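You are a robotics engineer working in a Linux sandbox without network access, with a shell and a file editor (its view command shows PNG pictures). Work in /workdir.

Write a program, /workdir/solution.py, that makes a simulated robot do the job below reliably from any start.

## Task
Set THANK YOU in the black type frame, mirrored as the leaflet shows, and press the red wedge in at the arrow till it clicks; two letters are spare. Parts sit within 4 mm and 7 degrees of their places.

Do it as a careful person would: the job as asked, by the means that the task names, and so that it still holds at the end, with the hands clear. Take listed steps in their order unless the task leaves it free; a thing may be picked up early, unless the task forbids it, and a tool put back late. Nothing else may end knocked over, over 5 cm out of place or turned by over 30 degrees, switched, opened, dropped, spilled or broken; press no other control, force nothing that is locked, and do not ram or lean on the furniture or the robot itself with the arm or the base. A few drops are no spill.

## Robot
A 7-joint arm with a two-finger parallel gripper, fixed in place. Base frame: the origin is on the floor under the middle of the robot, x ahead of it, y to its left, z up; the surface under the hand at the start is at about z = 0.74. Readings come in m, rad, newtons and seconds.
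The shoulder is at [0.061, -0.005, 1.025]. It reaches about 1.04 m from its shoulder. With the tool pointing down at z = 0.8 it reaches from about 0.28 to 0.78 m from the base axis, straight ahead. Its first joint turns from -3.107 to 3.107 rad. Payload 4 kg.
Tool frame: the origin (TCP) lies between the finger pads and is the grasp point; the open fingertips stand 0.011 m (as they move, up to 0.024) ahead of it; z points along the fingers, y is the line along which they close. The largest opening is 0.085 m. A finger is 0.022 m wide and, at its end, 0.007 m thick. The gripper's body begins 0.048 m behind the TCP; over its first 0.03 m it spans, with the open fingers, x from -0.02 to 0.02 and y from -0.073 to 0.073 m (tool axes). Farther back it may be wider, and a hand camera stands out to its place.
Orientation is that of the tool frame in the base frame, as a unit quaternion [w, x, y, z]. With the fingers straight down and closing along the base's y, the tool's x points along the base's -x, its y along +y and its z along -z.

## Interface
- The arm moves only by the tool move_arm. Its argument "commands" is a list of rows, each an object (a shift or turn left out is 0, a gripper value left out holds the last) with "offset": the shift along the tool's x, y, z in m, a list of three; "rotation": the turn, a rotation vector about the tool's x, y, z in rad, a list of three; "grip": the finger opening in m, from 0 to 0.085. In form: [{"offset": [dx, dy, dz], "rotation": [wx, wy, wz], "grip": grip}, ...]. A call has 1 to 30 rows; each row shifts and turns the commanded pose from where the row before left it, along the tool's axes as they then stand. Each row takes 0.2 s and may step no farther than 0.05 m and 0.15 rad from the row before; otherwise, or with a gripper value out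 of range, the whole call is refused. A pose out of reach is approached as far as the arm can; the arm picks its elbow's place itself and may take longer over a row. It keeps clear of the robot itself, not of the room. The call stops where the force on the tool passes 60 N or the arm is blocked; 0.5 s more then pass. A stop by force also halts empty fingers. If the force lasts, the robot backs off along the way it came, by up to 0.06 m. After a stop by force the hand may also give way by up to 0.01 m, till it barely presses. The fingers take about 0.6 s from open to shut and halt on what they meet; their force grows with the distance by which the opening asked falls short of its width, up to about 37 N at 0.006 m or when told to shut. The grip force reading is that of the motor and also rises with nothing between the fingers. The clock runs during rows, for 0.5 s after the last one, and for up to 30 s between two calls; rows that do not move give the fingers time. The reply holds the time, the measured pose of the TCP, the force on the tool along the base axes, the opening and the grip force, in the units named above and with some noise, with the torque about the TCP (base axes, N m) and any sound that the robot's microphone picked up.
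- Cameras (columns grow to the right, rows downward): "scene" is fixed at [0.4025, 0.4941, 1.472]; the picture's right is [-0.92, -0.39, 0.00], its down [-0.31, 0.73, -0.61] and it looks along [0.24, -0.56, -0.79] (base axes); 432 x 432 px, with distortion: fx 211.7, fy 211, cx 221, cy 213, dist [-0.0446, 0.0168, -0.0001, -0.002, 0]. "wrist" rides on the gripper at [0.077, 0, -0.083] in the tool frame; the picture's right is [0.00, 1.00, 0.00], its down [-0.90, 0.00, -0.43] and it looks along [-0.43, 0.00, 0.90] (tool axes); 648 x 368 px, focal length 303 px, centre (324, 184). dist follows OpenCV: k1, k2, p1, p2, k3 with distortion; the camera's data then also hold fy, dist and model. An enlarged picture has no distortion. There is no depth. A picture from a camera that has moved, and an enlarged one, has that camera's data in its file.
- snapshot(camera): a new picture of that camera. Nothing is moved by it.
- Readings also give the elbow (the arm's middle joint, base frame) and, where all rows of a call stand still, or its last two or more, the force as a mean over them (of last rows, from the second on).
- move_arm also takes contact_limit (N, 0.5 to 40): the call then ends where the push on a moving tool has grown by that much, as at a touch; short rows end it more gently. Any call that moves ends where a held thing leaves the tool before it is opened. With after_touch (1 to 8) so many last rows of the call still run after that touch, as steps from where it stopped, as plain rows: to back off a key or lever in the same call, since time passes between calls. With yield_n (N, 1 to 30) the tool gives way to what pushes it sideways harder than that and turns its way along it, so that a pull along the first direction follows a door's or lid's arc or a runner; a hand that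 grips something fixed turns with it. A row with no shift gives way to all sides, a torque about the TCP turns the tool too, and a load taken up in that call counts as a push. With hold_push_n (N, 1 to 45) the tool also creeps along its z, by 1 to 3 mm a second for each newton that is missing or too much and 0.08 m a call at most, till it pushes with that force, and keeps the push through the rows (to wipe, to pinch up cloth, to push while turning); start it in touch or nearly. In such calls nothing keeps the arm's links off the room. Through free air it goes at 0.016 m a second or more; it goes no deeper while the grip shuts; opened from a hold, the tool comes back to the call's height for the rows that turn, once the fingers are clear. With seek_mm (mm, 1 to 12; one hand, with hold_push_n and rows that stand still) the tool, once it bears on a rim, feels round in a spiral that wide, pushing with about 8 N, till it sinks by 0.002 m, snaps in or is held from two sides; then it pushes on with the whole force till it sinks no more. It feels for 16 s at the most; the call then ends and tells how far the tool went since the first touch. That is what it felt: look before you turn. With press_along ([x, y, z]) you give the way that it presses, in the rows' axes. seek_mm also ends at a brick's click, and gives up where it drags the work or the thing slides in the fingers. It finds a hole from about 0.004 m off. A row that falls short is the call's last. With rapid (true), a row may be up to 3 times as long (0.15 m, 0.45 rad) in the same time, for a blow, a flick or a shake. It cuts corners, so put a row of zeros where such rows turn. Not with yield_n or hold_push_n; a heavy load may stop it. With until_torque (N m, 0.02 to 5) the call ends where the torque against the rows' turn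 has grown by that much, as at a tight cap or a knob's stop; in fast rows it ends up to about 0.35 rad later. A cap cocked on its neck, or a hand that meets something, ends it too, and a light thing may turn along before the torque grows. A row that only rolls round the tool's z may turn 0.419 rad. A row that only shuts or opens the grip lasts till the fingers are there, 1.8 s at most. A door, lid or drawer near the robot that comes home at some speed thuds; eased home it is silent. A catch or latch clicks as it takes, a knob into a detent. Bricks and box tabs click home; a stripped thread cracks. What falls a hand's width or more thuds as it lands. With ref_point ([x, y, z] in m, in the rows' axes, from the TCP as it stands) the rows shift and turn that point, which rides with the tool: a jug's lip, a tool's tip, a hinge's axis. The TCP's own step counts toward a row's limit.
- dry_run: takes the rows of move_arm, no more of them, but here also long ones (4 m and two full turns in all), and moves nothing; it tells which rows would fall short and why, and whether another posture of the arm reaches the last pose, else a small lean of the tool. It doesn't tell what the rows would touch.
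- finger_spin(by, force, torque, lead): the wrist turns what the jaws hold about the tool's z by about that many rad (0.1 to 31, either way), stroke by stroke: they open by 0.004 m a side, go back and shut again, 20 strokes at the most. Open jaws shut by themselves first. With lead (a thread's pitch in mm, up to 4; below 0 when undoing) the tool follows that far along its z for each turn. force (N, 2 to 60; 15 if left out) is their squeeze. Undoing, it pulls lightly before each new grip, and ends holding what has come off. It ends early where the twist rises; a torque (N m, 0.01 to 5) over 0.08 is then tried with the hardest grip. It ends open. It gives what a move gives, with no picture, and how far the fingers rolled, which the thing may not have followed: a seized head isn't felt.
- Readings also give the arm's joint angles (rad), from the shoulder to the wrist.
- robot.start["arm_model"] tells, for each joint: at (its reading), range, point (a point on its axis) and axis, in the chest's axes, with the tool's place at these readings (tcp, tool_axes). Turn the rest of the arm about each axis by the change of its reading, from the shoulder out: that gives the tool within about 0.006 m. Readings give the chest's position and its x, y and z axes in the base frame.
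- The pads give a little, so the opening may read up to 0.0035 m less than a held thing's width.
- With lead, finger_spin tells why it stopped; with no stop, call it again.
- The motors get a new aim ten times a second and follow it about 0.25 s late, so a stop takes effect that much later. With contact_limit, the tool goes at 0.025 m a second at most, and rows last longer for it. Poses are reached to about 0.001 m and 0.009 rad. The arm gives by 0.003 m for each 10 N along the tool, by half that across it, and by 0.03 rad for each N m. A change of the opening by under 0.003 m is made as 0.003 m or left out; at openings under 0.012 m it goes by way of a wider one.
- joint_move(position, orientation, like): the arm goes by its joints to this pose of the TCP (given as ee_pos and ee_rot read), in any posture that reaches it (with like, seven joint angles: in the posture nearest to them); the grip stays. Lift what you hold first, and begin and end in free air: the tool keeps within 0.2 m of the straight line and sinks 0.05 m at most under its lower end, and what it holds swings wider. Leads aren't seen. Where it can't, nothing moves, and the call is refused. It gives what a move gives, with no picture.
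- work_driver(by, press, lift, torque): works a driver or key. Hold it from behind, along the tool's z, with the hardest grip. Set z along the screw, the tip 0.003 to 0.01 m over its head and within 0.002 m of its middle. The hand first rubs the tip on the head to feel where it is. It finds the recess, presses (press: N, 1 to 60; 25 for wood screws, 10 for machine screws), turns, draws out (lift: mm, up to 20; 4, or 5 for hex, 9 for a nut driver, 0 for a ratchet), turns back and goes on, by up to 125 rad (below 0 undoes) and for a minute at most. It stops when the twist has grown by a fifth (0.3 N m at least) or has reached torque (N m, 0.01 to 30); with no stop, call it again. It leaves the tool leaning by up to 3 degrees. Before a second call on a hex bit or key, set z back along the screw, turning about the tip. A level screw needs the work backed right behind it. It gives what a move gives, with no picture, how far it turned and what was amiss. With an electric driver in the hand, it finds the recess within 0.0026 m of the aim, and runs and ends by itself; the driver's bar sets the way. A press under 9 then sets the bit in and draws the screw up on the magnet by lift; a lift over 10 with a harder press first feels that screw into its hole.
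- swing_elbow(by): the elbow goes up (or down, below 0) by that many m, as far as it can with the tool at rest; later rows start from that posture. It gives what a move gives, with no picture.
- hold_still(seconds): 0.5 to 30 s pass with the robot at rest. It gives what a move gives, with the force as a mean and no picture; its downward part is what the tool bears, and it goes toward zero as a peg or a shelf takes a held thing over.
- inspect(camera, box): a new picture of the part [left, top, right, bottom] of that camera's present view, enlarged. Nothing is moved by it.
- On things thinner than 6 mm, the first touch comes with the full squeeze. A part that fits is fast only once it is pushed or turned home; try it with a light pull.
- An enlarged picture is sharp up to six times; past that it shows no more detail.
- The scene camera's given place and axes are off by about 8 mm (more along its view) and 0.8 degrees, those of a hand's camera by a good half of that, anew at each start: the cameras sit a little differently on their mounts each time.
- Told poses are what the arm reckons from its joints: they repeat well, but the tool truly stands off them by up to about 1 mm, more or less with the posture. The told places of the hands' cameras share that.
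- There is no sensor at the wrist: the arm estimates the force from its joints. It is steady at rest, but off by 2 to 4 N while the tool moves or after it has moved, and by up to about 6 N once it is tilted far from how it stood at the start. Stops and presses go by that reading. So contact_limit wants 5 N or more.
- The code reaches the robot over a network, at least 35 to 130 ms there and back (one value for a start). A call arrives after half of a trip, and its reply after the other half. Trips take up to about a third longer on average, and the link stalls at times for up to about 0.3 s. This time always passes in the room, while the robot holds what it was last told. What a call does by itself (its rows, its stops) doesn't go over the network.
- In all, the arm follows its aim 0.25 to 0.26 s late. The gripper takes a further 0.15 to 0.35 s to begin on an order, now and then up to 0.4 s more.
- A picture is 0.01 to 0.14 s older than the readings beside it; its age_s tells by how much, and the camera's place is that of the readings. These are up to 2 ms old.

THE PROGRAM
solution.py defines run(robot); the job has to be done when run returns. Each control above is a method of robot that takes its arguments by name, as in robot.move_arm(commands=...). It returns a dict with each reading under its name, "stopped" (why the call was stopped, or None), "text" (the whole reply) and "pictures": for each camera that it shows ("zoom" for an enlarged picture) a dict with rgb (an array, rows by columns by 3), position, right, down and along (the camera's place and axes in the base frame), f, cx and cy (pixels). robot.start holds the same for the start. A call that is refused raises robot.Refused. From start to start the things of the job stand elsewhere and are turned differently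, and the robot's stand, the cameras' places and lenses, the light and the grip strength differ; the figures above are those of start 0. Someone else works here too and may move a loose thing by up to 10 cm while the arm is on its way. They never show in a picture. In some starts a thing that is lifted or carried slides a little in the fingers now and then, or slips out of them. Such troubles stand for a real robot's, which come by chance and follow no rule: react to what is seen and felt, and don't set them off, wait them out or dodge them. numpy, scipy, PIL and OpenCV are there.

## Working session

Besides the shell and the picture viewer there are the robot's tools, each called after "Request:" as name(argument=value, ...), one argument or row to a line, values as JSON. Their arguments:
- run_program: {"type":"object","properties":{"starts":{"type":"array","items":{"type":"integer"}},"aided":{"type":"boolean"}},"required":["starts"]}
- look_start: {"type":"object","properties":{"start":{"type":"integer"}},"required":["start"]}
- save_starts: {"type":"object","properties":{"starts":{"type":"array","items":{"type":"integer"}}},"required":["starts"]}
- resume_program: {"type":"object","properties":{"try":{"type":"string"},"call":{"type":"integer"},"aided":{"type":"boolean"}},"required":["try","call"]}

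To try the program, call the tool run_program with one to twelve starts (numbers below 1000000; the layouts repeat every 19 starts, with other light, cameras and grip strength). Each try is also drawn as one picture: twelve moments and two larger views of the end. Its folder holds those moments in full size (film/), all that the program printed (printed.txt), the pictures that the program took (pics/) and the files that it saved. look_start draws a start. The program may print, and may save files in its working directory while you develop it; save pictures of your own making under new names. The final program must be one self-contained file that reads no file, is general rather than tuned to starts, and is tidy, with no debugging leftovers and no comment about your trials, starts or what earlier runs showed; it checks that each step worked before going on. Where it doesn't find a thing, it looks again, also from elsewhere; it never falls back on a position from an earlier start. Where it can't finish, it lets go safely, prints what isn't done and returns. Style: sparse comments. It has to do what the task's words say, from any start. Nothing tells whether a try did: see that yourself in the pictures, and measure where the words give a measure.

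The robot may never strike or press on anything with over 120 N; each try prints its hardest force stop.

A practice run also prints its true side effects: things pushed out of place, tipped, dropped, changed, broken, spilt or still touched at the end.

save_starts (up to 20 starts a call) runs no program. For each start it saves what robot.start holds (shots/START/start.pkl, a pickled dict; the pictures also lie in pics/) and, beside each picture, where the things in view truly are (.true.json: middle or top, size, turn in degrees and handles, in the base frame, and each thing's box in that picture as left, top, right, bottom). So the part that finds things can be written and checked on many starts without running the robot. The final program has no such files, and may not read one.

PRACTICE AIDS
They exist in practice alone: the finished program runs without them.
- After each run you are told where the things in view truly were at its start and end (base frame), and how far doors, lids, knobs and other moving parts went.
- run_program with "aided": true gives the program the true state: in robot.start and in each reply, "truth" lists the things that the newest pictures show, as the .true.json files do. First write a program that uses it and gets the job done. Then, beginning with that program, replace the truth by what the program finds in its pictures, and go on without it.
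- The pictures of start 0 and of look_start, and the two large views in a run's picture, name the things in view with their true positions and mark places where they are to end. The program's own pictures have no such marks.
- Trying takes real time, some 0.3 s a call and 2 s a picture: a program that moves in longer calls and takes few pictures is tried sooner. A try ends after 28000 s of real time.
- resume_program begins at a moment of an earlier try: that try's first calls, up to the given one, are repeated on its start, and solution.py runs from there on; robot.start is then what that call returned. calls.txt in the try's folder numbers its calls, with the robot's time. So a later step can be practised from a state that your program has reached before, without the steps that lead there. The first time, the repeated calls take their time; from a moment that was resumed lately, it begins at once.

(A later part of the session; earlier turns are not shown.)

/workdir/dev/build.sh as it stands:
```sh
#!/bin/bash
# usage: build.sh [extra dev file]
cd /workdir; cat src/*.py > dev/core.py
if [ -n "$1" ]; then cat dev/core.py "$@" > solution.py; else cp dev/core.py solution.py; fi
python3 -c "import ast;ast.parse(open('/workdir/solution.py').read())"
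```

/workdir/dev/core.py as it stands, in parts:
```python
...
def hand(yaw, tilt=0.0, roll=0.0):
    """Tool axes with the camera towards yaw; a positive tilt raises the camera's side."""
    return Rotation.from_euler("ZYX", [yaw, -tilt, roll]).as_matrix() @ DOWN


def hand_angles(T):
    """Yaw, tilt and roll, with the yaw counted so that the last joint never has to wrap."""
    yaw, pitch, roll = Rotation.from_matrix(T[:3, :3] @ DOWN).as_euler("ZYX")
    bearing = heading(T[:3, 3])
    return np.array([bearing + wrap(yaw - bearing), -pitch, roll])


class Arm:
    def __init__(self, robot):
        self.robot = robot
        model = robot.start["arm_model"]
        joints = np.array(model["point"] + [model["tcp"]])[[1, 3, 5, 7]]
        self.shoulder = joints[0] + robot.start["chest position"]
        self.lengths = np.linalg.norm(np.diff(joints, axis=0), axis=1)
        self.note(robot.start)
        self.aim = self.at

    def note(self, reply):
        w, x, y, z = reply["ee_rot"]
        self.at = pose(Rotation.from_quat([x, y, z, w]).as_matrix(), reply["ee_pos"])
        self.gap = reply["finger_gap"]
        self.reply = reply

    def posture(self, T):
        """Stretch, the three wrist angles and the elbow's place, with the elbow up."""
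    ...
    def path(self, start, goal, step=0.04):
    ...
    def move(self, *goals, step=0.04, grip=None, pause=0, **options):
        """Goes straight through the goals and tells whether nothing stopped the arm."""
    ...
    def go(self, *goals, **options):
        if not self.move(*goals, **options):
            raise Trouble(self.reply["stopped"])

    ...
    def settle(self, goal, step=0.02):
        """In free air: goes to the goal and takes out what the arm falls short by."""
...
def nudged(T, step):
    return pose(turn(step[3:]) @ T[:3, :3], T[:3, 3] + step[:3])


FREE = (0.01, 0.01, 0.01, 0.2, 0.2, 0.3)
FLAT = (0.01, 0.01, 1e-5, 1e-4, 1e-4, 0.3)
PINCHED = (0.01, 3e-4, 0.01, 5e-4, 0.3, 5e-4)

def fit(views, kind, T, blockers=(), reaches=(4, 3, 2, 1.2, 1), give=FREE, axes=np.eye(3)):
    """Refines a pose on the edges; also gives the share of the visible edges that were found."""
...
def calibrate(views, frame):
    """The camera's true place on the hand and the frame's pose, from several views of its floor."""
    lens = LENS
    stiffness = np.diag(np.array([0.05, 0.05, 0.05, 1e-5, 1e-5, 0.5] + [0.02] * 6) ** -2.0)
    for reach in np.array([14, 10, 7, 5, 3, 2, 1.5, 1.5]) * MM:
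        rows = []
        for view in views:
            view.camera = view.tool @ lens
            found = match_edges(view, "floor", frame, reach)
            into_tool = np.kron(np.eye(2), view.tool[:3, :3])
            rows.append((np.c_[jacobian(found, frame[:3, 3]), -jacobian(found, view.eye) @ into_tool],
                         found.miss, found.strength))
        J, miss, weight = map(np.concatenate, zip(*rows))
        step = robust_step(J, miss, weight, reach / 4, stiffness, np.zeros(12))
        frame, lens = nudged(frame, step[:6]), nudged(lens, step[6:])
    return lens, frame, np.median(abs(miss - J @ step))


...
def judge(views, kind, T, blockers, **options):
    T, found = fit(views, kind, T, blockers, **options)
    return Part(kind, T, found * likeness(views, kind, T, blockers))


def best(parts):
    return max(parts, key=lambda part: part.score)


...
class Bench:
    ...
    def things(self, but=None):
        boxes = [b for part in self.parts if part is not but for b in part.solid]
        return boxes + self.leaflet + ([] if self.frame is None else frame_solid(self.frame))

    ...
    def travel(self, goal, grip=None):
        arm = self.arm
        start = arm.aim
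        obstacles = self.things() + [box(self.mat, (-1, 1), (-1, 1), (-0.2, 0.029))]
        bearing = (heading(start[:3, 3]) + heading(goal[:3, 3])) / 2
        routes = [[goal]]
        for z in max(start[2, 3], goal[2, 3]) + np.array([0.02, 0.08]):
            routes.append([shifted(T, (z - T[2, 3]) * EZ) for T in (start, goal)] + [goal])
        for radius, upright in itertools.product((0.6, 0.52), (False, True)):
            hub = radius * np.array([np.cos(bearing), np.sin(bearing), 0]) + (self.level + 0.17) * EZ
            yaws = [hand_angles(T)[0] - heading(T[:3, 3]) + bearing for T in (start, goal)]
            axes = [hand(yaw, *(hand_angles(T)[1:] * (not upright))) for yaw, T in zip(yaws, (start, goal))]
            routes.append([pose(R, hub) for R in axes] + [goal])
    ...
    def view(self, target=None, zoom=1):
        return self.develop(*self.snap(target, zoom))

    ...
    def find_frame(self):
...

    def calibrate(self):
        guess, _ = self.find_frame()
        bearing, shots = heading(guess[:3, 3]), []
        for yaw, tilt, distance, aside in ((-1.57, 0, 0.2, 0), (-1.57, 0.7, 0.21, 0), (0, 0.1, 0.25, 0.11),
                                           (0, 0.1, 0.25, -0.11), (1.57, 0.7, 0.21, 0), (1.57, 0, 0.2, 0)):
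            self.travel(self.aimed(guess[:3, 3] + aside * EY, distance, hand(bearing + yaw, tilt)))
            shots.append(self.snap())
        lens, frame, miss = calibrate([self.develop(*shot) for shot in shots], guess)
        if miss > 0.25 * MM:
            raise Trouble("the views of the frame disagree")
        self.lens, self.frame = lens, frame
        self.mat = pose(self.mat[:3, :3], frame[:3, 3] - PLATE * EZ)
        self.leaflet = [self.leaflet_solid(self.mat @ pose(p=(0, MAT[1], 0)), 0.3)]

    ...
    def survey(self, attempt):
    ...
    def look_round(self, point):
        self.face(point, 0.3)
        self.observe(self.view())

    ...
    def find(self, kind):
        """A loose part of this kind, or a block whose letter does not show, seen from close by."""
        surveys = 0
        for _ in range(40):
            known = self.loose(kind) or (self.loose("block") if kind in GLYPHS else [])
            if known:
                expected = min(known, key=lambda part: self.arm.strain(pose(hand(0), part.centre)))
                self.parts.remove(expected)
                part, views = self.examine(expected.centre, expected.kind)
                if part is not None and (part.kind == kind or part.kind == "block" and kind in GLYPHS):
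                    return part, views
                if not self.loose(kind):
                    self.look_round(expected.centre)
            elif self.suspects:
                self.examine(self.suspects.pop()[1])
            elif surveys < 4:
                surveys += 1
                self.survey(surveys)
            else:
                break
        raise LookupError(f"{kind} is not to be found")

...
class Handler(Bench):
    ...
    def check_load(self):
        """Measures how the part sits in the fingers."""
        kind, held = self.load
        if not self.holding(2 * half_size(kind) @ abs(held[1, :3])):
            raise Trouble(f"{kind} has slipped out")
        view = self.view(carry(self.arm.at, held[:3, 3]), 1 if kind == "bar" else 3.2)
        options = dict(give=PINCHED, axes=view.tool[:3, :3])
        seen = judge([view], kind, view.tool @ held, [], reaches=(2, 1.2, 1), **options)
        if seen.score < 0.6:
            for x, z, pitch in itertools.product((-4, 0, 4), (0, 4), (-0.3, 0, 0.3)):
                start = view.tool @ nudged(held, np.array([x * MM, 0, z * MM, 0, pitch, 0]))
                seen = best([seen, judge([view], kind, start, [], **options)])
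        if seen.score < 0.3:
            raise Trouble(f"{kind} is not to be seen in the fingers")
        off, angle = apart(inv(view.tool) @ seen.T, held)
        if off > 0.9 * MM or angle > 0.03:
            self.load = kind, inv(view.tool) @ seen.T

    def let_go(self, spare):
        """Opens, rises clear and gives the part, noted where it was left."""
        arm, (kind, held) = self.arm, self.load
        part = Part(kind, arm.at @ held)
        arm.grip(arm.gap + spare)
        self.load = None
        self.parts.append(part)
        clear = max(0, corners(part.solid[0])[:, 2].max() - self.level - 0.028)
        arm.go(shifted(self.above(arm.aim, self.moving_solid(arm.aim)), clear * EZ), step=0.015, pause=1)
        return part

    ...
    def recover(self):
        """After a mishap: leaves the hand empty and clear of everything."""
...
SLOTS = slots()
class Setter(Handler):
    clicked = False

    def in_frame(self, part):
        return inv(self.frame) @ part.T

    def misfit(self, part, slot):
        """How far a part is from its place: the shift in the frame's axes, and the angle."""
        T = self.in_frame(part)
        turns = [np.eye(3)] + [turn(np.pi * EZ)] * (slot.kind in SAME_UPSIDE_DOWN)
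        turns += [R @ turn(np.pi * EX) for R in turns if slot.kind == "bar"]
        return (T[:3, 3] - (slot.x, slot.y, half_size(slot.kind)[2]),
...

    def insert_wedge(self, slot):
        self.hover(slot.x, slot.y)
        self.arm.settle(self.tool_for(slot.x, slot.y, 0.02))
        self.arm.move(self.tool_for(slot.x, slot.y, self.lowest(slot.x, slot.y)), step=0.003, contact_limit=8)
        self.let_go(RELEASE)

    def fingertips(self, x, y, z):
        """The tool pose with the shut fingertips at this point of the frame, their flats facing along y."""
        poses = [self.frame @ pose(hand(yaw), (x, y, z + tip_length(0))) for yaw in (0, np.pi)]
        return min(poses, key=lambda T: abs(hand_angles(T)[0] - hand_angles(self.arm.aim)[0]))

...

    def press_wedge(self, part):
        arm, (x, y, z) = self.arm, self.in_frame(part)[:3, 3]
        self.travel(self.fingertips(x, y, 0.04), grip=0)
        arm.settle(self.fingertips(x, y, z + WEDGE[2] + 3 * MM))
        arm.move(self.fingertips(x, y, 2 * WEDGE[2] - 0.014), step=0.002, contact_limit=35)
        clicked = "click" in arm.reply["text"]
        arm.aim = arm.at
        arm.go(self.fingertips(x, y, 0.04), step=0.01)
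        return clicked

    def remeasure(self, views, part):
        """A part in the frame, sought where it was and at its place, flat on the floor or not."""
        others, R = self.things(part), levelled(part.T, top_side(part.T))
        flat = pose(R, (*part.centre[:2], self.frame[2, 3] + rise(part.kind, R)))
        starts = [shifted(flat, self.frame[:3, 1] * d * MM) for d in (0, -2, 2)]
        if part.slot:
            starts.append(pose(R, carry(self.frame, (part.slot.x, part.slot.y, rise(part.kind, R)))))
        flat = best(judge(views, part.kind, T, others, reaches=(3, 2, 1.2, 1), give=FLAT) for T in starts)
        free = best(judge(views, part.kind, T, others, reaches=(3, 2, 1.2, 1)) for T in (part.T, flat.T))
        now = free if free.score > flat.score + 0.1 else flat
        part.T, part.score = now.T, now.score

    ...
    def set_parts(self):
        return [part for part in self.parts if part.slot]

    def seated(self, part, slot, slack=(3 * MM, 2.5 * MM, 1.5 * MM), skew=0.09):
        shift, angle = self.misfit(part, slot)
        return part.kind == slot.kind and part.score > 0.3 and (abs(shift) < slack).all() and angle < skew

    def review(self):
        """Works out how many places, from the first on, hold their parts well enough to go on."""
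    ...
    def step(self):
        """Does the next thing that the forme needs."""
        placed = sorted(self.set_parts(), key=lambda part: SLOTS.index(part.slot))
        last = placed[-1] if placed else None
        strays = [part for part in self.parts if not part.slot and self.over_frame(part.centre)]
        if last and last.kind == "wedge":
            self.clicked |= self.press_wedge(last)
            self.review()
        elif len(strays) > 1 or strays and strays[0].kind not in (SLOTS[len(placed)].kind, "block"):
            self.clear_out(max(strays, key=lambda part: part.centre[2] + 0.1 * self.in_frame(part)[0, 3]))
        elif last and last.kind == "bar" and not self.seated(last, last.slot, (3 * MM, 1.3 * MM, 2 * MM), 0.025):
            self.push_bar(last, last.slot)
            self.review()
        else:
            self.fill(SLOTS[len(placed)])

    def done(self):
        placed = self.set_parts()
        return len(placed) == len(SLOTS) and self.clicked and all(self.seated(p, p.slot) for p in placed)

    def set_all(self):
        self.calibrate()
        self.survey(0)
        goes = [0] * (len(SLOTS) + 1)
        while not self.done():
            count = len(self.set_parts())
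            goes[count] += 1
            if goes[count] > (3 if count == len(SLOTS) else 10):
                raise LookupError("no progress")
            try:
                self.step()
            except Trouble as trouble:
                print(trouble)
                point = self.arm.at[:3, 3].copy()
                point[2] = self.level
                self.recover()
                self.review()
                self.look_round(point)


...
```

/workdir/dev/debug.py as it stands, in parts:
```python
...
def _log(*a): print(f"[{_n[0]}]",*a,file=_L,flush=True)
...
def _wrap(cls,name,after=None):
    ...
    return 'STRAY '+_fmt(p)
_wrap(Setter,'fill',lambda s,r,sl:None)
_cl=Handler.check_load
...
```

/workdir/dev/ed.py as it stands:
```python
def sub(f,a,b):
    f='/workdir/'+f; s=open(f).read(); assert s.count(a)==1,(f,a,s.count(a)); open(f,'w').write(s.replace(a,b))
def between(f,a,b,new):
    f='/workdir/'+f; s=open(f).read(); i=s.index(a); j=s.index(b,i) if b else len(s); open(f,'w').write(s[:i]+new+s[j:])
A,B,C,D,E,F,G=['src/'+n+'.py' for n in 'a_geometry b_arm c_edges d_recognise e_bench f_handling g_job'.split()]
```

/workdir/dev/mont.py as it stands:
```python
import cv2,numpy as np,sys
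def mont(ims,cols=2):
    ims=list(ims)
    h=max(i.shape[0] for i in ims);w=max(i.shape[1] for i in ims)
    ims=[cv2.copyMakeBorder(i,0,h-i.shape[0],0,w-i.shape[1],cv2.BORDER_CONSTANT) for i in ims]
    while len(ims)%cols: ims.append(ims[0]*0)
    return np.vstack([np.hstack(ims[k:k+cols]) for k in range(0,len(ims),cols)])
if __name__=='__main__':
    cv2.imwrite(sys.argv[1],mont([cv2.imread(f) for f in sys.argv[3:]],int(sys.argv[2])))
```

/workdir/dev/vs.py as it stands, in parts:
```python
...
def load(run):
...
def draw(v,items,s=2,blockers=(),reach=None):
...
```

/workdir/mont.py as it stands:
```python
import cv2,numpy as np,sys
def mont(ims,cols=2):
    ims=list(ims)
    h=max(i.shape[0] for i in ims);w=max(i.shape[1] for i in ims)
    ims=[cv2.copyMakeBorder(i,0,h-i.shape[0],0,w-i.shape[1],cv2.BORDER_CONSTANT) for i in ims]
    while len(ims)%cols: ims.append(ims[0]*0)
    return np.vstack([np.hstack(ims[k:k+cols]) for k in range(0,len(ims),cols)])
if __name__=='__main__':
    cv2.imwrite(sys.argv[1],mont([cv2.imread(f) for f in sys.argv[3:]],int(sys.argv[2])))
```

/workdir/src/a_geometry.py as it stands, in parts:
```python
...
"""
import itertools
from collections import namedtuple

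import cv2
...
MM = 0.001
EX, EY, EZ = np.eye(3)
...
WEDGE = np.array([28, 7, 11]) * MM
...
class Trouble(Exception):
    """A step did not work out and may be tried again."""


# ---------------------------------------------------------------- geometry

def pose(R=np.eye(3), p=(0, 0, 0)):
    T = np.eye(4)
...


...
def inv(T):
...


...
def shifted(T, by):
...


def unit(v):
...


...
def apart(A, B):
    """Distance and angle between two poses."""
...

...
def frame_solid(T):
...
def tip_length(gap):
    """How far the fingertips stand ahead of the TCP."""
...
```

Request:
run_program(
  starts=[1,4],
)

```text
start 1: the program crashed; ended at 809 s after 505 calls; force stops 0; side effects: none; picture: runs/011_start1/film.png
truly, at the start (base frame, m): letter t type block middle [0.7, -0.126, 0.762], turned -26.0 degrees; letter h type block middle [0.65, 0.219, 0.762], turned 89.0 degrees; letter a type block middle [0.7, -0.204, 0.762], turned -2.0 degrees; letter n type block middle [0.685, 0.422, 0.762], turned 16.0 degrees; letter k type block middle [0.71, 0.185, 0.762], turned 83.0 degrees; heart type block middle [0.713, 0.024, 0.762], turned -2.0 degrees; letter y type block middle [0.57, 0.271, 0.762], turned -92.0 degrees; letter o type block middle [0.689, -0.274, 0.762], turned -133.0 degrees; letter u type block middle [0.652, 0.368, 0.762], turned -75.0 degrees; heart type block middle [0.741, -0.06, 0.762], turned 119.0 degrees; spacing bar middle [0.547, 0.401, 0.758], turned 149.0 degrees; spacing bar middle [0.449, -0.2, 0.757], turned 32.0 degrees; red locking wedge middle [0.537, -0.054, 0.757], turned 8.0 degrees; black type frame middle [0.615, 0.065, 0.758], turned -90.0 degrees; green project board middle [0.615, 0.065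, 0.745], turned -90.0 degrees; letter e type block middle [0.605, -0.15, 0.762], turned -94.0 degrees
truly, at the end (base frame, m): letter t type block middle [0.652, 0.017, 0.767], turned -90.0 degrees; letter h type block middle [0.652, 0.042, 0.767], turned 90.0 degrees; letter a type block middle [0.652, 0.066, 0.767], turned -90.0 degrees; letter n type block middle [0.652, 0.09, 0.767], turned -90.0 degrees; letter k type block middle [0.652, 0.114, 0.767], turned -90.0 degrees; heart type block middle [0.608, 0.114, 0.767], turned -90.0 degrees; letter y type block middle [0.608, 0.042, 0.767], turned -90.0 degrees; letter o type block middle [0.608, 0.066, 0.767], turned -90.0 degrees; letter u type block middle [0.608, 0.09, 0.767], turned -90.0 degrees; heart type block middle [0.608, 0.018, 0.767], turned -90.0 degrees; spacing bar middle [0.63, 0.066, 0.763], turned 90.0 degrees; spacing bar middle [0.586, 0.066, 0.763], turned 90.0 degrees; red locking wedge middle [0.571, 0.065, 0.766], turned 90.0 degrees; black type frame middle [0.615, 0.065, 0.758], turned -90.0 degrees; green project board middle [0.615, 0.065, 0.745], turned -90.0 degrees; letter v type block middle [0.68, -0.08, 0.762], turned -85.0 degrees
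stopped in row 3: the held thing left the tool; the commanded pose is now the measured one
Traceback (most recent call last):
  File "solution.py", line 1531, in run
    try: _run(_R(robot))
         ~~~~^^^^^^^^^^^
  File "solution.py", line 1456, in run
    setter.set_all()
    ~~~~~~~~~~~~~~^^
  File "solution.py", line 1442, in set_all
    raise LookupError("no progress")
LookupError: no progress

start 4: the program crashed; ended at 959 s after 539 calls; force stops 0; side effects: none; picture: runs/011_start4/film.png
truly, at the start (base frame, m): letter t type block middle [0.668, -0.202, 0.762], turned 106.0 degrees; letter h type block middle [0.733, 0.009, 0.762], turned -26.0 degrees; letter a type block middle [0.646, -0.367, 0.762], turned -50.0 degrees; letter n type block middle [0.736, 0.357, 0.762], turned 32.0 degrees; letter k type block middle [0.679, 0.121, 0.762], turned 178.0 degrees; heart type block middle [0.752, -0.096, 0.762], turned 21.0 degrees; letter y type block middle [0.647, 0.183, 0.762], turned -116.0 degrees; letter o type block middle [0.594, -0.332, 0.762], turned 27.0 degrees; letter u type block middle [0.642, 0.287, 0.762], turned 152.0 degrees; heart type block middle [0.757, 0.197, 0.762], turned -60.0 degrees; spacing bar middle [0.497, 0.206, 0.758], turned -159.0 degrees; spacing bar middle [0.408, 0.08, 0.748], turned -92.0 degrees; red locking wedge middle [0.536, -0.128, 0.757], turned 130.0 degrees; black type frame middle [0.615, 0.015, 0.758], turned -90.0 degrees; green project board middle [0.615, 0.015, 0.745], turned -90.0 degrees; letter v type block middle [0.68, -0.13, 0.762], turned -85.0 degrees
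truly, at the end (base frame, m): letter t type block middle [0.652, -0.032, 0.767], turned -90.0 degrees; letter h type block middle [0.652, -0.008, 0.767], turned -90.0 degrees; letter a type block middle [0.652, 0.016, 0.767], turned -90.0 degrees; letter n type block middle [0.652, 0.04, 0.767], turned -90.0 degrees; letter k type block middle [0.652, 0.064, 0.767], turned -90.0 degrees; heart type block middle [0.608, 0.064, 0.767], turned -90.0 degrees; letter y type block middle [0.608, -0.008, 0.767], turned -90.0 degrees; letter o type block middle [0.608, 0.016, 0.767], turned 90.0 degrees; letter u type block middle [0.608, 0.04, 0.767], turned -90.0 degrees; heart type block middle [0.608, -0.032, 0.767], turned -90.0 degrees; spacing bar middle [0.63, 0.015, 0.763], turned -90.0 degrees; spacing bar middle [0.586, 0.016, 0.763], turned -90.0 degrees; red locking wedge middle [0.571, 0.016, 0.766], turned 91.0 degrees; black type frame middle [0.615, 0.016, 0.758], turned -90.0 degrees; green project board middle [0.615, 0.015, 0.745], turned -90.0 degrees; letter v type block middle [0.68, -0.13, 0.762], turned -85.0 degrees
H is no longer where it was
Traceback (most recent call last):
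  File "solution.py", line 1531, in run
    try: _run(_R(robot))
         ~~~~^^^^^^^^^^^
  File "solution.py", line 1456, in run
    setter.set_all()
    ~~~~~~~~~~~~~~^^
  File "solution.py", line 1442, in set_all
    raise LookupError("no progress")
LookupError: no progress
```

```bash
cd /workdir; for s in 1 4; do grep -n "" runs/011_start$s/log.txt | awk '/examine wedge/{f=1} f' | cut -d: -f2- | cut -c1-260; grep "review" runs/011_start$s/log.txt | cut -c1-200 | grep "d(\|STRAY" | head -20; done
```

```text
[409] examine wedge [ 0.54 -0.05  0.76] -> wedge@[537.65 -53.84 757.3 ] top[ 0 -1  0] yaw-172 tilt3 s0.85 nv3 (1.6s)
[417] take wedge@[537.53 -53.75 757.26] top[ 0 -1  0] yaw-172 tilt0 s0.85 ang [-82. -35.   0.] w56 o67 gap56.1 strain0.00 (0.3s)
[421]   load CHANGED [4.   0.11 6.21] [ 0. 34. -0.]
[427] put_down wedge@[565.71 -54.3  761.1 ] top[0 0 1] yaw0 tilt1 s0.00 (0.5s)
[434] examine wedge [ 0.57 -0.05  0.76] -> wedge@[565.64 -45.06 757.26] top[0 1 0] yaw-179 tilt0 s0.67 nv3 (4.4s)
[441] take wedge@[565.64 -45.02 757.25] top[0 1 0] yaw-179 tilt0 s0.67 ang [ 91. -37.  -0.] w56 o67 gap56.1 strain0.00 (0.2s)
[443]   load CHANGED [-0.55  0.2   1.79] [-0.   1.2  0. ]
[447] put_down wedge@[566.09 -54.63 760.18] top[0 0 1] yaw-180 tilt1 s0.00 (0.4s)
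[453] examine wedge [ 0.57 -0.06  0.76] -> wedge@[566.37 -55.66 761.26] top[0 0 1] yaw180 tilt0 s0.69 nv3 (1.6s)
[459] take wedge@[566.34 -55.75 761.26] top[0 0 1] yaw180 tilt0 s0.69 ang [-0.  0. -0.] w14 o25 gap14.1 strain0.00 (0.2s)
[462]   load CHANGED [-0.21  0.2   1.71] [0.  0.5 0. ]
[467]      tip [  0.65 -44.14  17.  ] err [ 0.26 -0.39 -0.07] F [-1.2  -0.49 -0.2 ]
[475] review K | N | A | H | T | ba d(-0.4 1.6 0.0) a0 s0.88 | he | U | O | Y | he | ba | we d(0.0 -0.4 1.3) a1 s0.69 (5.0s)
[478]   !! move_arm  ['heard: snap'] [0.5716, 0.0653, 0.8012] [-7.5, -0.9, 26.0]
[478]      tip [  0.4  -44.01  21.79] err [ 0.39  0.23 13.79] F [ 0.89 -7.52 26.  ]
[479] press_wedge False (0.0s)
[481] repose  (0.0s)
[484] review K | N | A | H | T | ba d(-0.4 1.5 0.0) a0 s0.90 | he | U | O | Y | he | ba | we (5.0s)
[489]      tip [  0.5  -44.48  21.9 ] err [ 0.42  0.27 13.9 ] F [ 1.29 -7.92 25.4 ]
[490] press_wedge False (0.1s)
[492] repose  (0.0s)
[495] review K | N | A | H | T | ba d(-0.4 1.5 0.0) a0 s0.89 | he | U | O | Y | he | ba | we (4.1s)
[499]      tip [  0.11 -43.61  21.9 ] err [-0.09  0.91 13.9 ] F [ 0.39 -8.32 26.59]
[500] press_wedge False (0.0s)
[502] repose  (0.0s)
[505] review K | N | A | H | T | ba d(-0.3 1.5 -0.0) a0 s0.85 | he | U | O | Y | he | ba | we (5.1s)
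[162] review K | N | A | H d(1.2 -3.1 -0.0) a1 s0.78 (1.9s)
[189] review K | N | A | H d(-0.8 -2.9 0.0) a0 s0.68 | T (2.4s)
[221] review K | N | A | H d(-0.8 -2.9 -0.0) a0 s0.69 | T | ba d(-0.4 -20.0 -0.0) a0 s0.76 (3.3s)
[334] review K d(-0.6 -0.5 1.3) a1 s0.63 | N d(-0.2 -0.5 1.2) a2 s0.56 | A d(-0.9 0.2 0.0) a0 s0.49 | H | T d(0.3 -0.7 1.2) a0 s0.72 | ba | he | U | O | Y (3.9s)
[391] review K | N | A | H | T | ba | he | U | O | Y | he | ba d(-0.1 -12.5 0.1) a2 s0.88 (4.6s)
[401] review K | N | A | H | T | ba d(-0.4 1.6 0.0) a0 s0.90 | he | U | O | Y | he | ba (4.4s)
[475] review K | N | A | H | T | ba d(-0.4 1.6 0.0) a0 s0.88 | he | U | O | Y | he | ba | we d(0.0 -0.4 1.3) a1 s0.69 (5.0s)
[484] review K | N | A | H | T | ba d(-0.4 1.5 0.0) a0 s0.90 | he | U | O | Y | he | ba | we (5.0s)
[495] review K | N | A | H | T | ba d(-0.4 1.5 0.0) a0 s0.89 | he | U | O | Y | he | ba | we (4.1s)
[505] review K | N | A | H | T | ba d(-0.3 1.5 -0.0) a0 s0.85 | he | U | O | Y | he | ba | we (5.1s)
[466] examine wedge [ 0.54 -0.13  0.76] -> wedge@[ 536.42 -127.39  759.39] top[0 1 0] yaw130 tilt0 s0.78 nv3 (4.4s)
[475] take wedge@[ 536.41 -127.44  759.39] top[0 1 0] yaw130 tilt0 s0.78 ang [-140.   45.    0.] w56 o67 gap55.9 strain0.58 (0.3s)
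[477]   load CHANGED [-2.29 -0.01  2.14] [ 0.  -0.6 -0. ]
[481] put_down wedge@[ 541.04 -134.34  763.26] top[0 0 1] yaw180 tilt1 s0.00 (0.1s)
[489] examine wedge [ 0.54 -0.13  0.76] -> wedge@[ 541.06 -134.98  763.39] top[0 0 1] yaw180 tilt0 s0.73 nv3 (1.7s)
[495] take wedge@[ 541.03 -134.96  763.39] top[0 0 1] yaw180 tilt0 s0.73 ang [-0.  0. -0.] w14 o25 gap14.0 strain0.00 (0.2s)
[498]   load CHANGED [0.18 0.03 1.37] [-0.   0.1  0. ]
[502]      tip [  0.04 -44.64  17.14] err [-0.18 -0.61  0.12] F [-0.71 -0.8   1.8 ]
[510] review K | N | A | H | T | ba d(0.7 1.4 -0.0) a0 s0.91 | he | U | O | Y | he | ba | we (4.2s)
[513]   !! move_arm  ['heard: snap'] [0.5708, 0.0165, 0.8013] [-5.4, -1.7, 21.2]
[513]      tip [ -0.48 -44.57  19.83] err [-0.11 -0.03 11.83] F [ 1.7  -5.41 21.2 ]
[514] press_wedge False (0.0s)
[516] repose  (0.0s)
[519] review K | N | A | H | T | ba d(0.7 1.5 0.0) a0 s0.79 | he | U | O | Y | he | ba | we (4.5s)
[522]      tip [ -0.   -44.17  19.84] err [-0.12  0.33 11.83] F [-0.7  -7.11 22.1 ]
[523] press_wedge False (0.0s)
[525] repose  (0.0s)
[528] review K | N | A | H | T | ba d(0.7 1.4 -0.0) a0 s0.93 | he | U | O | Y | he | ba | we (4.5s)
[533]      tip [  0.46 -44.59  19.75] err [ 0.57 -0.13 11.74] F [ 0.5  -7.01 24.7 ]
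[534] press_wedge False (0.0s)
[536] repose  (0.0s)
[539] review K | N | A | H | T | ba d(0.7 1.2 0.0) a0 s0.81 | he | U | O | Y | he | ba | we (4.7s)
[103] review K | N d(-0.8 -1.6 0.0) a0 s0.68 (1.4s)
[228] review K | N d(-0.9 0.0 0.0) a0 s0.49 | A d(-0.6 -0.1 -0.0) a0 s0.48 | H | T | ba d(0.0 -19.5 -0.0) a0 s0.77 (3.3s)
[239] review K | N | A | H | T | ba d(0.5 -15.3 0.9) a10 s0.56 (3.0s)
[250] review K | N | A | H | T | ba d(0.5 -12.8 -0.0) a0 s0.77 (2.9s)
[317] review K | N | A | H | T | ba | he d(-1.2 0.0 -0.0) a0 s0.81 | U (3.4s)
[346] review K | N | A | H | T | ba | he | U | O d(-0.1 -2.5 -0.0) a0 s0.73 (2.5s)
[418] review K | N | A | H | T | ba | he | U | O | Y | he d(0.3 -2.9 -0.0) a1 s0.76 (4.2s)
[448] review K | N | A | H | T | ba d(1.0 2.3 0.1) a8 s0.80 | he | U | O | Y | he d(0.3 -3.4 -0.0) a1 s0.77 | ba d(-0.3 -12.8 -0.0) a0 s0.74 (5.0s)
[458] review K | N | A | H | T | ba d(0.7 1.6 -0.0) a0 s0.79 | he | U | O | Y | he | ba (4.9s)
[510] review K | N | A | H | T | ba d(0.7 1.4 -0.0) a0 s0.91 | he | U | O | Y | he | ba | we (4.2s)
[519] review K | N | A | H | T | ba d(0.7 1.5 0.0) a0 s0.79 | he | U | O | Y | he | ba | we (4.5s)
[528] review K | N | A | H | T | ba d(0.7 1.4 -0.0) a0 s0.93 | he | U | O | Y | he | ba | we (4.5s)
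[539] review K | N | A | H | T | ba d(0.7 1.2 0.0) a0 s0.81 | he | U | O | Y | he | ba | we (4.7s)
```

```bash
cd /workdir; grep -n "" runs/011_start1/log.txt | awk -F'[][]' '$2>140 && $2<165' | cut -c1-150; python3 - <<'E'
import sys; sys.path.insert(0,'/workdir/dev')
from vs import *
V=load('011_start1'); print([n for n in V if 400<n<470])
ims=[]
for n in V:
  v=V[n]
  if 400<n<470 and v.load and v.f>800:
    T=v.tool@v.load[1]; ims.append(draw(v,[('wedge',T)],1)); 
    p=judge([v],'wedge',T,[],reaches=(2,1.2,1),give=PINCHED,axes=v.tool[:3,:3]); print(n,p.score,apart(p.T,T),fit([v],'wedge',T,reaches=(1,),give=PINCHED,axes=v.tool[:3,:3])[1])
cv2.imwrite('v/a.png',mont(ims,2))
E
```

```text
32:[147] take H@[650.34 219.8  760.26] top[0 0 1] yaw89 tilt0 s0.86 ang [-91.  -0.   0.] w30 o41 gap30.0 strain0.00 (0.2s)
33:[154]      tip [27.78 33.85 22.47] err [-0.48 -0.12  0.15] F [-0.7 -0.6 -0.5]
34:[155]      tip [22.62 33.52 22.87] err [ 0.72 -0.42  0.55] F [2.9 0.4 0.2]
35:[156]      tip [22.68 36.85 22.37] err [-0.48 -0.12  1.55] F [ 1.3 -4.1  1.8]
36:[162] review K | N | A | H d(1.2 -3.1 -0.0) a1 s0.78 (1.9s)
[401, 403, 406, 409, 412, 421, 429, 432, 434, 436, 443, 449, 451, 453, 455, 462, 463]
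421 0.5155438538338324 (np.float64(0.002061420756029553), np.float64(0.018219947758586756)) 0.950211992867738
443 0.4858167422335345 (np.float64(0.0018792552294357003), np.float64(0.02013004865528202)) 0.8888358239184735
462 0.8698471879436975 (np.float64(0.0017372764277297271), np.float64(0.009295020944371358)) 0.7914662171911592
```

View /workdir/v/a.png

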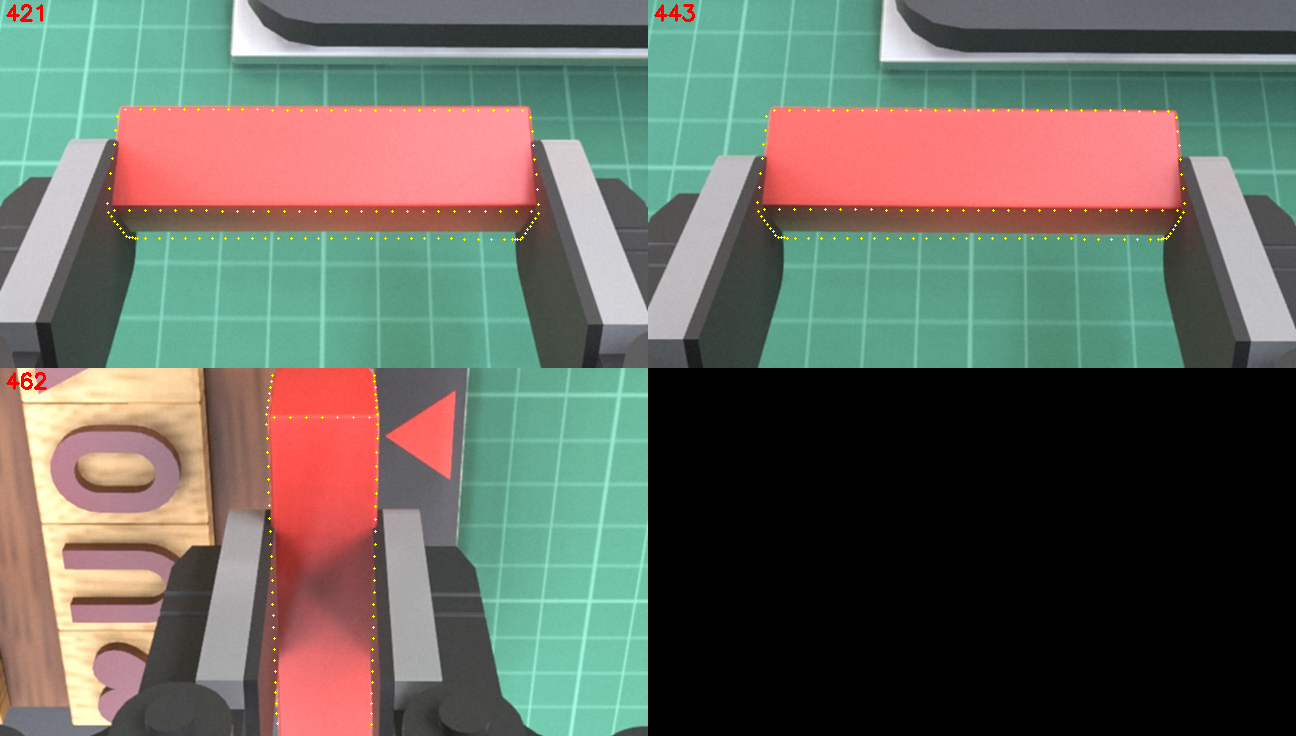

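```bash
cd /workdir; python3 - <<'X'
import sys; sys.path.insert(0,'/workdir/dev')
from ed import *
between(F,"        options = dict(give=PINCHED","    def let_go",'''        options = dict(give=PINCHED, axes=view.tool[:3, :3])
        T, found = fit([view], kind, view.tool @ held, reaches=(2, 1.2, 1), **options)
        if found < 0.7:
            starts = [view.tool @ nudged(held, np.array([x * MM, 0, z * MM, 0, pitch, 0]))
                      for x, z, pitch in itertools.product((-4, 0, 4), (0, 4), (-0.3, 0, 0.3))]
            slid = max((fit([view], kind, start, **options) for start in starts), key=lambda f: f[1])
            if slid[1] > found + 0.08:
                T, found = slid
        if found < 0.35:
            raise Trouble(f"{kind} is not to be seen in the fingers")
        seen, sight = inv(view.tool) @ T, unit(held[:3, 3] - self.lens[:3, 3])
        off, angle = apart(seen, held)
        if np.linalg.norm(np.cross(sight, (seen - held)[:3, 3])) > 1.2 * MM or off > 3 * MM or angle > 0.035:
            self.load = kind, seen

''')
sub(C,"np.array([0.05, 0.05, 0.05, 1e-5, 1e-5, 0.5] + [0.02] * 6)","np.array([0.05, 0.05, 1e-6, 1e-5, 1e-5, 0.5] + [0.02] * 6)")
sub(C,'''"""The camera's true place on the hand and the frame's pose, from several views of its floor."""''','''"""The camera's true place on the hand and the frame's pose, from views of its floor at a known height."""''')
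between(E,"    def calibrate(self):","        bearing, shots",'''    def feel_height(self, point):
        """Touches the surface at a point with the shut fingertips."""
        arm = self.arm
        T = pose(hand(hand_angles(arm.aim)[0]), point + tip_length(0) * EZ)
        self.travel(shifted(T, 0.04 * EZ), grip=0)
        if arm.move(shifted(T, -0.02 * EZ), step=0.005, contact_limit=7):
            raise Trouble("the fingertips meet nothing")
        arm.go(shifted(arm.aim, -2.5 * MM * EZ), pause=1)
        z = arm.at[2, 3] - tip_length(0)
        arm.go(shifted(T, 0.04 * EZ))
        return z

    def calibrate(self):
        guess, _ = self.find_frame()
        guess[2, 3] = self.feel_height(guess[:3, 3])
''')
sub(E,"distance, hand(bearing + yaw, tilt)))\n","distance, hand(bearing + yaw, tilt)), grip=0.085)\n")
sub(G,"        obstacles = self.things()\n        for z in np.arange(0, 9, 0.5)","        obstacles = frame_solid(self.frame) + [b for p in self.set_parts() if p.slot.y > y + 5 * MM for b in p.solid]\n        for z in np.arange(0, 9, 0.5)")
between(G,"    def press_wedge","    def remeasure",'''    def press_wedge(self, part):
        """Presses on the wedge, harder if need be, until it clicks."""
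        arm, (x, y, _) = self.arm, self.in_frame(part)[:3, 3]
        self.travel(self.fingertips(x, y, 0.045), grip=0)
        arm.settle(self.fingertips(x, y, 0.033))
        for depth in (0.013, 0.02):
            arm.move(self.fingertips(x, y, 2 * WEDGE[2] - depth), step=0.002, pause=2)
            if arm.clicked or arm.reply["stopped"]:
                break
        arm.go(self.fingertips(x, y, 0.045), step=0.01)

''')
sub(G,"            self.clicked |= self.press_wedge(last)\n","            self.press_wedge(last)\n")
sub(G,"    clicked = False\n\n","")
sub(G,"and self.clicked and","and self.arm.clicked and")
sub(G,"    def insert_wedge(self, slot):\n","    def insert_wedge(self, slot):\n        self.arm.clicked = False\n")
sub(B,"        self.note(robot.start)\n","        self.clicked = False\n        self.note(robot.start)\n")
sub(B,"        self.reply = reply\n","        self.reply = reply\n        self.clicked |= re.search(r\"heard:.*(snap|click)\", reply[\"text\"]) is not None\n")
sub(A,"import itertools\n","import itertools\nimport re\n")
sub(G,"""        free = best(judge(views, part.kind, T, others, reaches=(3, 2, 1.2, 1)) for T in (part.T, flat.T))
""","""        give = UNROLLED if part.kind == "bar" else FREE
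        free = best(judge(views, part.kind, T, others, reaches=(3, 2, 1.2, 1), give=give, axes=T[:3, :3])
                    for T in (part.T, flat.T))
""")
sub(C,"PINCHED =","UNROLLED = (0.01, 0.01, 0.01, 1e-4, 0.2, 0.3)\nPINCHED =")
between(G,"    def set_all(self):",None,'''    def get_bearings(self):
        for attempt in range(3):
            try:
                self.calibrate()
                return self.survey(0)
            except Trouble as trouble:
                if attempt == 2:
                    raise GivingUp(str(trouble))
                self.recover()

    def set_all(self):
        self.get_bearings()
        goes, upset = [0] * (len(SLOTS) + 1), None
        while not self.done():
            count = len(self.set_parts())
            goes[count] += 1
            if goes[count] > (4 if count == len(SLOTS) else 16):
                raise GivingUp("no more headway")
            try:
                if upset is not None:
                    self.recover()
                    self.review()
                    self.look_round(upset)
                    upset = None
                else:
                    self.step()
            except Trouble as trouble:
                print(f"Trying again: {trouble}")
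                upset = np.r_[self.arm.at[:2, 3], self.level] if upset is None else upset

    def report(self):
        placed = {part.slot for part in self.set_parts() if self.seated(part, part.slot)}
        missing = [slot.kind for slot in SLOTS if slot not in placed]
        if missing:
            print("Not set:", ", ".join(missing))
        if not self.arm.clicked:
            print("The wedge has not clicked in.")


def run(robot):
    setter = Setter(robot)
    try:
        setter.set_all()
        print("THANK YOU is set and the wedge has clicked in.")
    except (GivingUp, robot.Refused) as reason:
        print(f"Stopping: {reason}")
        with contextlib.suppress(Trouble, robot.Refused):
            setter.recover()
        setter.report()
''')
sub(A,"import itertools\n","import contextlib\nimport itertools\n")
sub(A,'''    """A step did not work out and may be tried again."""
''','''    """A step did not work out and may be tried again."""


class GivingUp(Exception):
    """The job cannot be finished."""
''')
sub(E,'raise LookupError(f"{kind} is not','raise GivingUp(f"{kind} is not')
sub(B,'raise Trouble(self.reply["stopped"])','raise Trouble(self.reply["stopped"].split(";")[0])')
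f='dev/debug.py'
sub(f,"_wrap(Setter,'fill',","_wrap(Bench,'feel_height',lambda s,r,p:f'{r*1000:.2f}'); _wrap(Setter,'step',lambda s,r:None); _wrap(Setter,'fill',")
X
cat >> dev/debug.py <<'E'
_pr=print
def print(*a,**k):
    if k: _pr(*a,**k)
    else: _log('PRINT',*a); (None if str(a[0]).startswith('Trying') else _pr(*a))
E
dev/build.sh dev/debug.py
cat > dev/sum.sh <<'E'
#!/bin/bash
# usage: sum.sh runprefix  -> troubles per run
for d in /workdir/runs/$1_*; do echo "== $(basename $d) $(grep -o 'feel_height [0-9.]*' $d/log.txt | head -1) calls $(wc -l < $d/calls.txt)"; grep "EXC\|PRINT [^T]\|repose\|survey\|CHANGED\|track_frame\|thud" $d/log.txt | grep -v "^\[[0-9]\{1,2\}\] survey" | cut -c1-${2:-130} | head -${3:-14}; done
E
chmod +x dev/sum.sh
```

```text
(no output)
```

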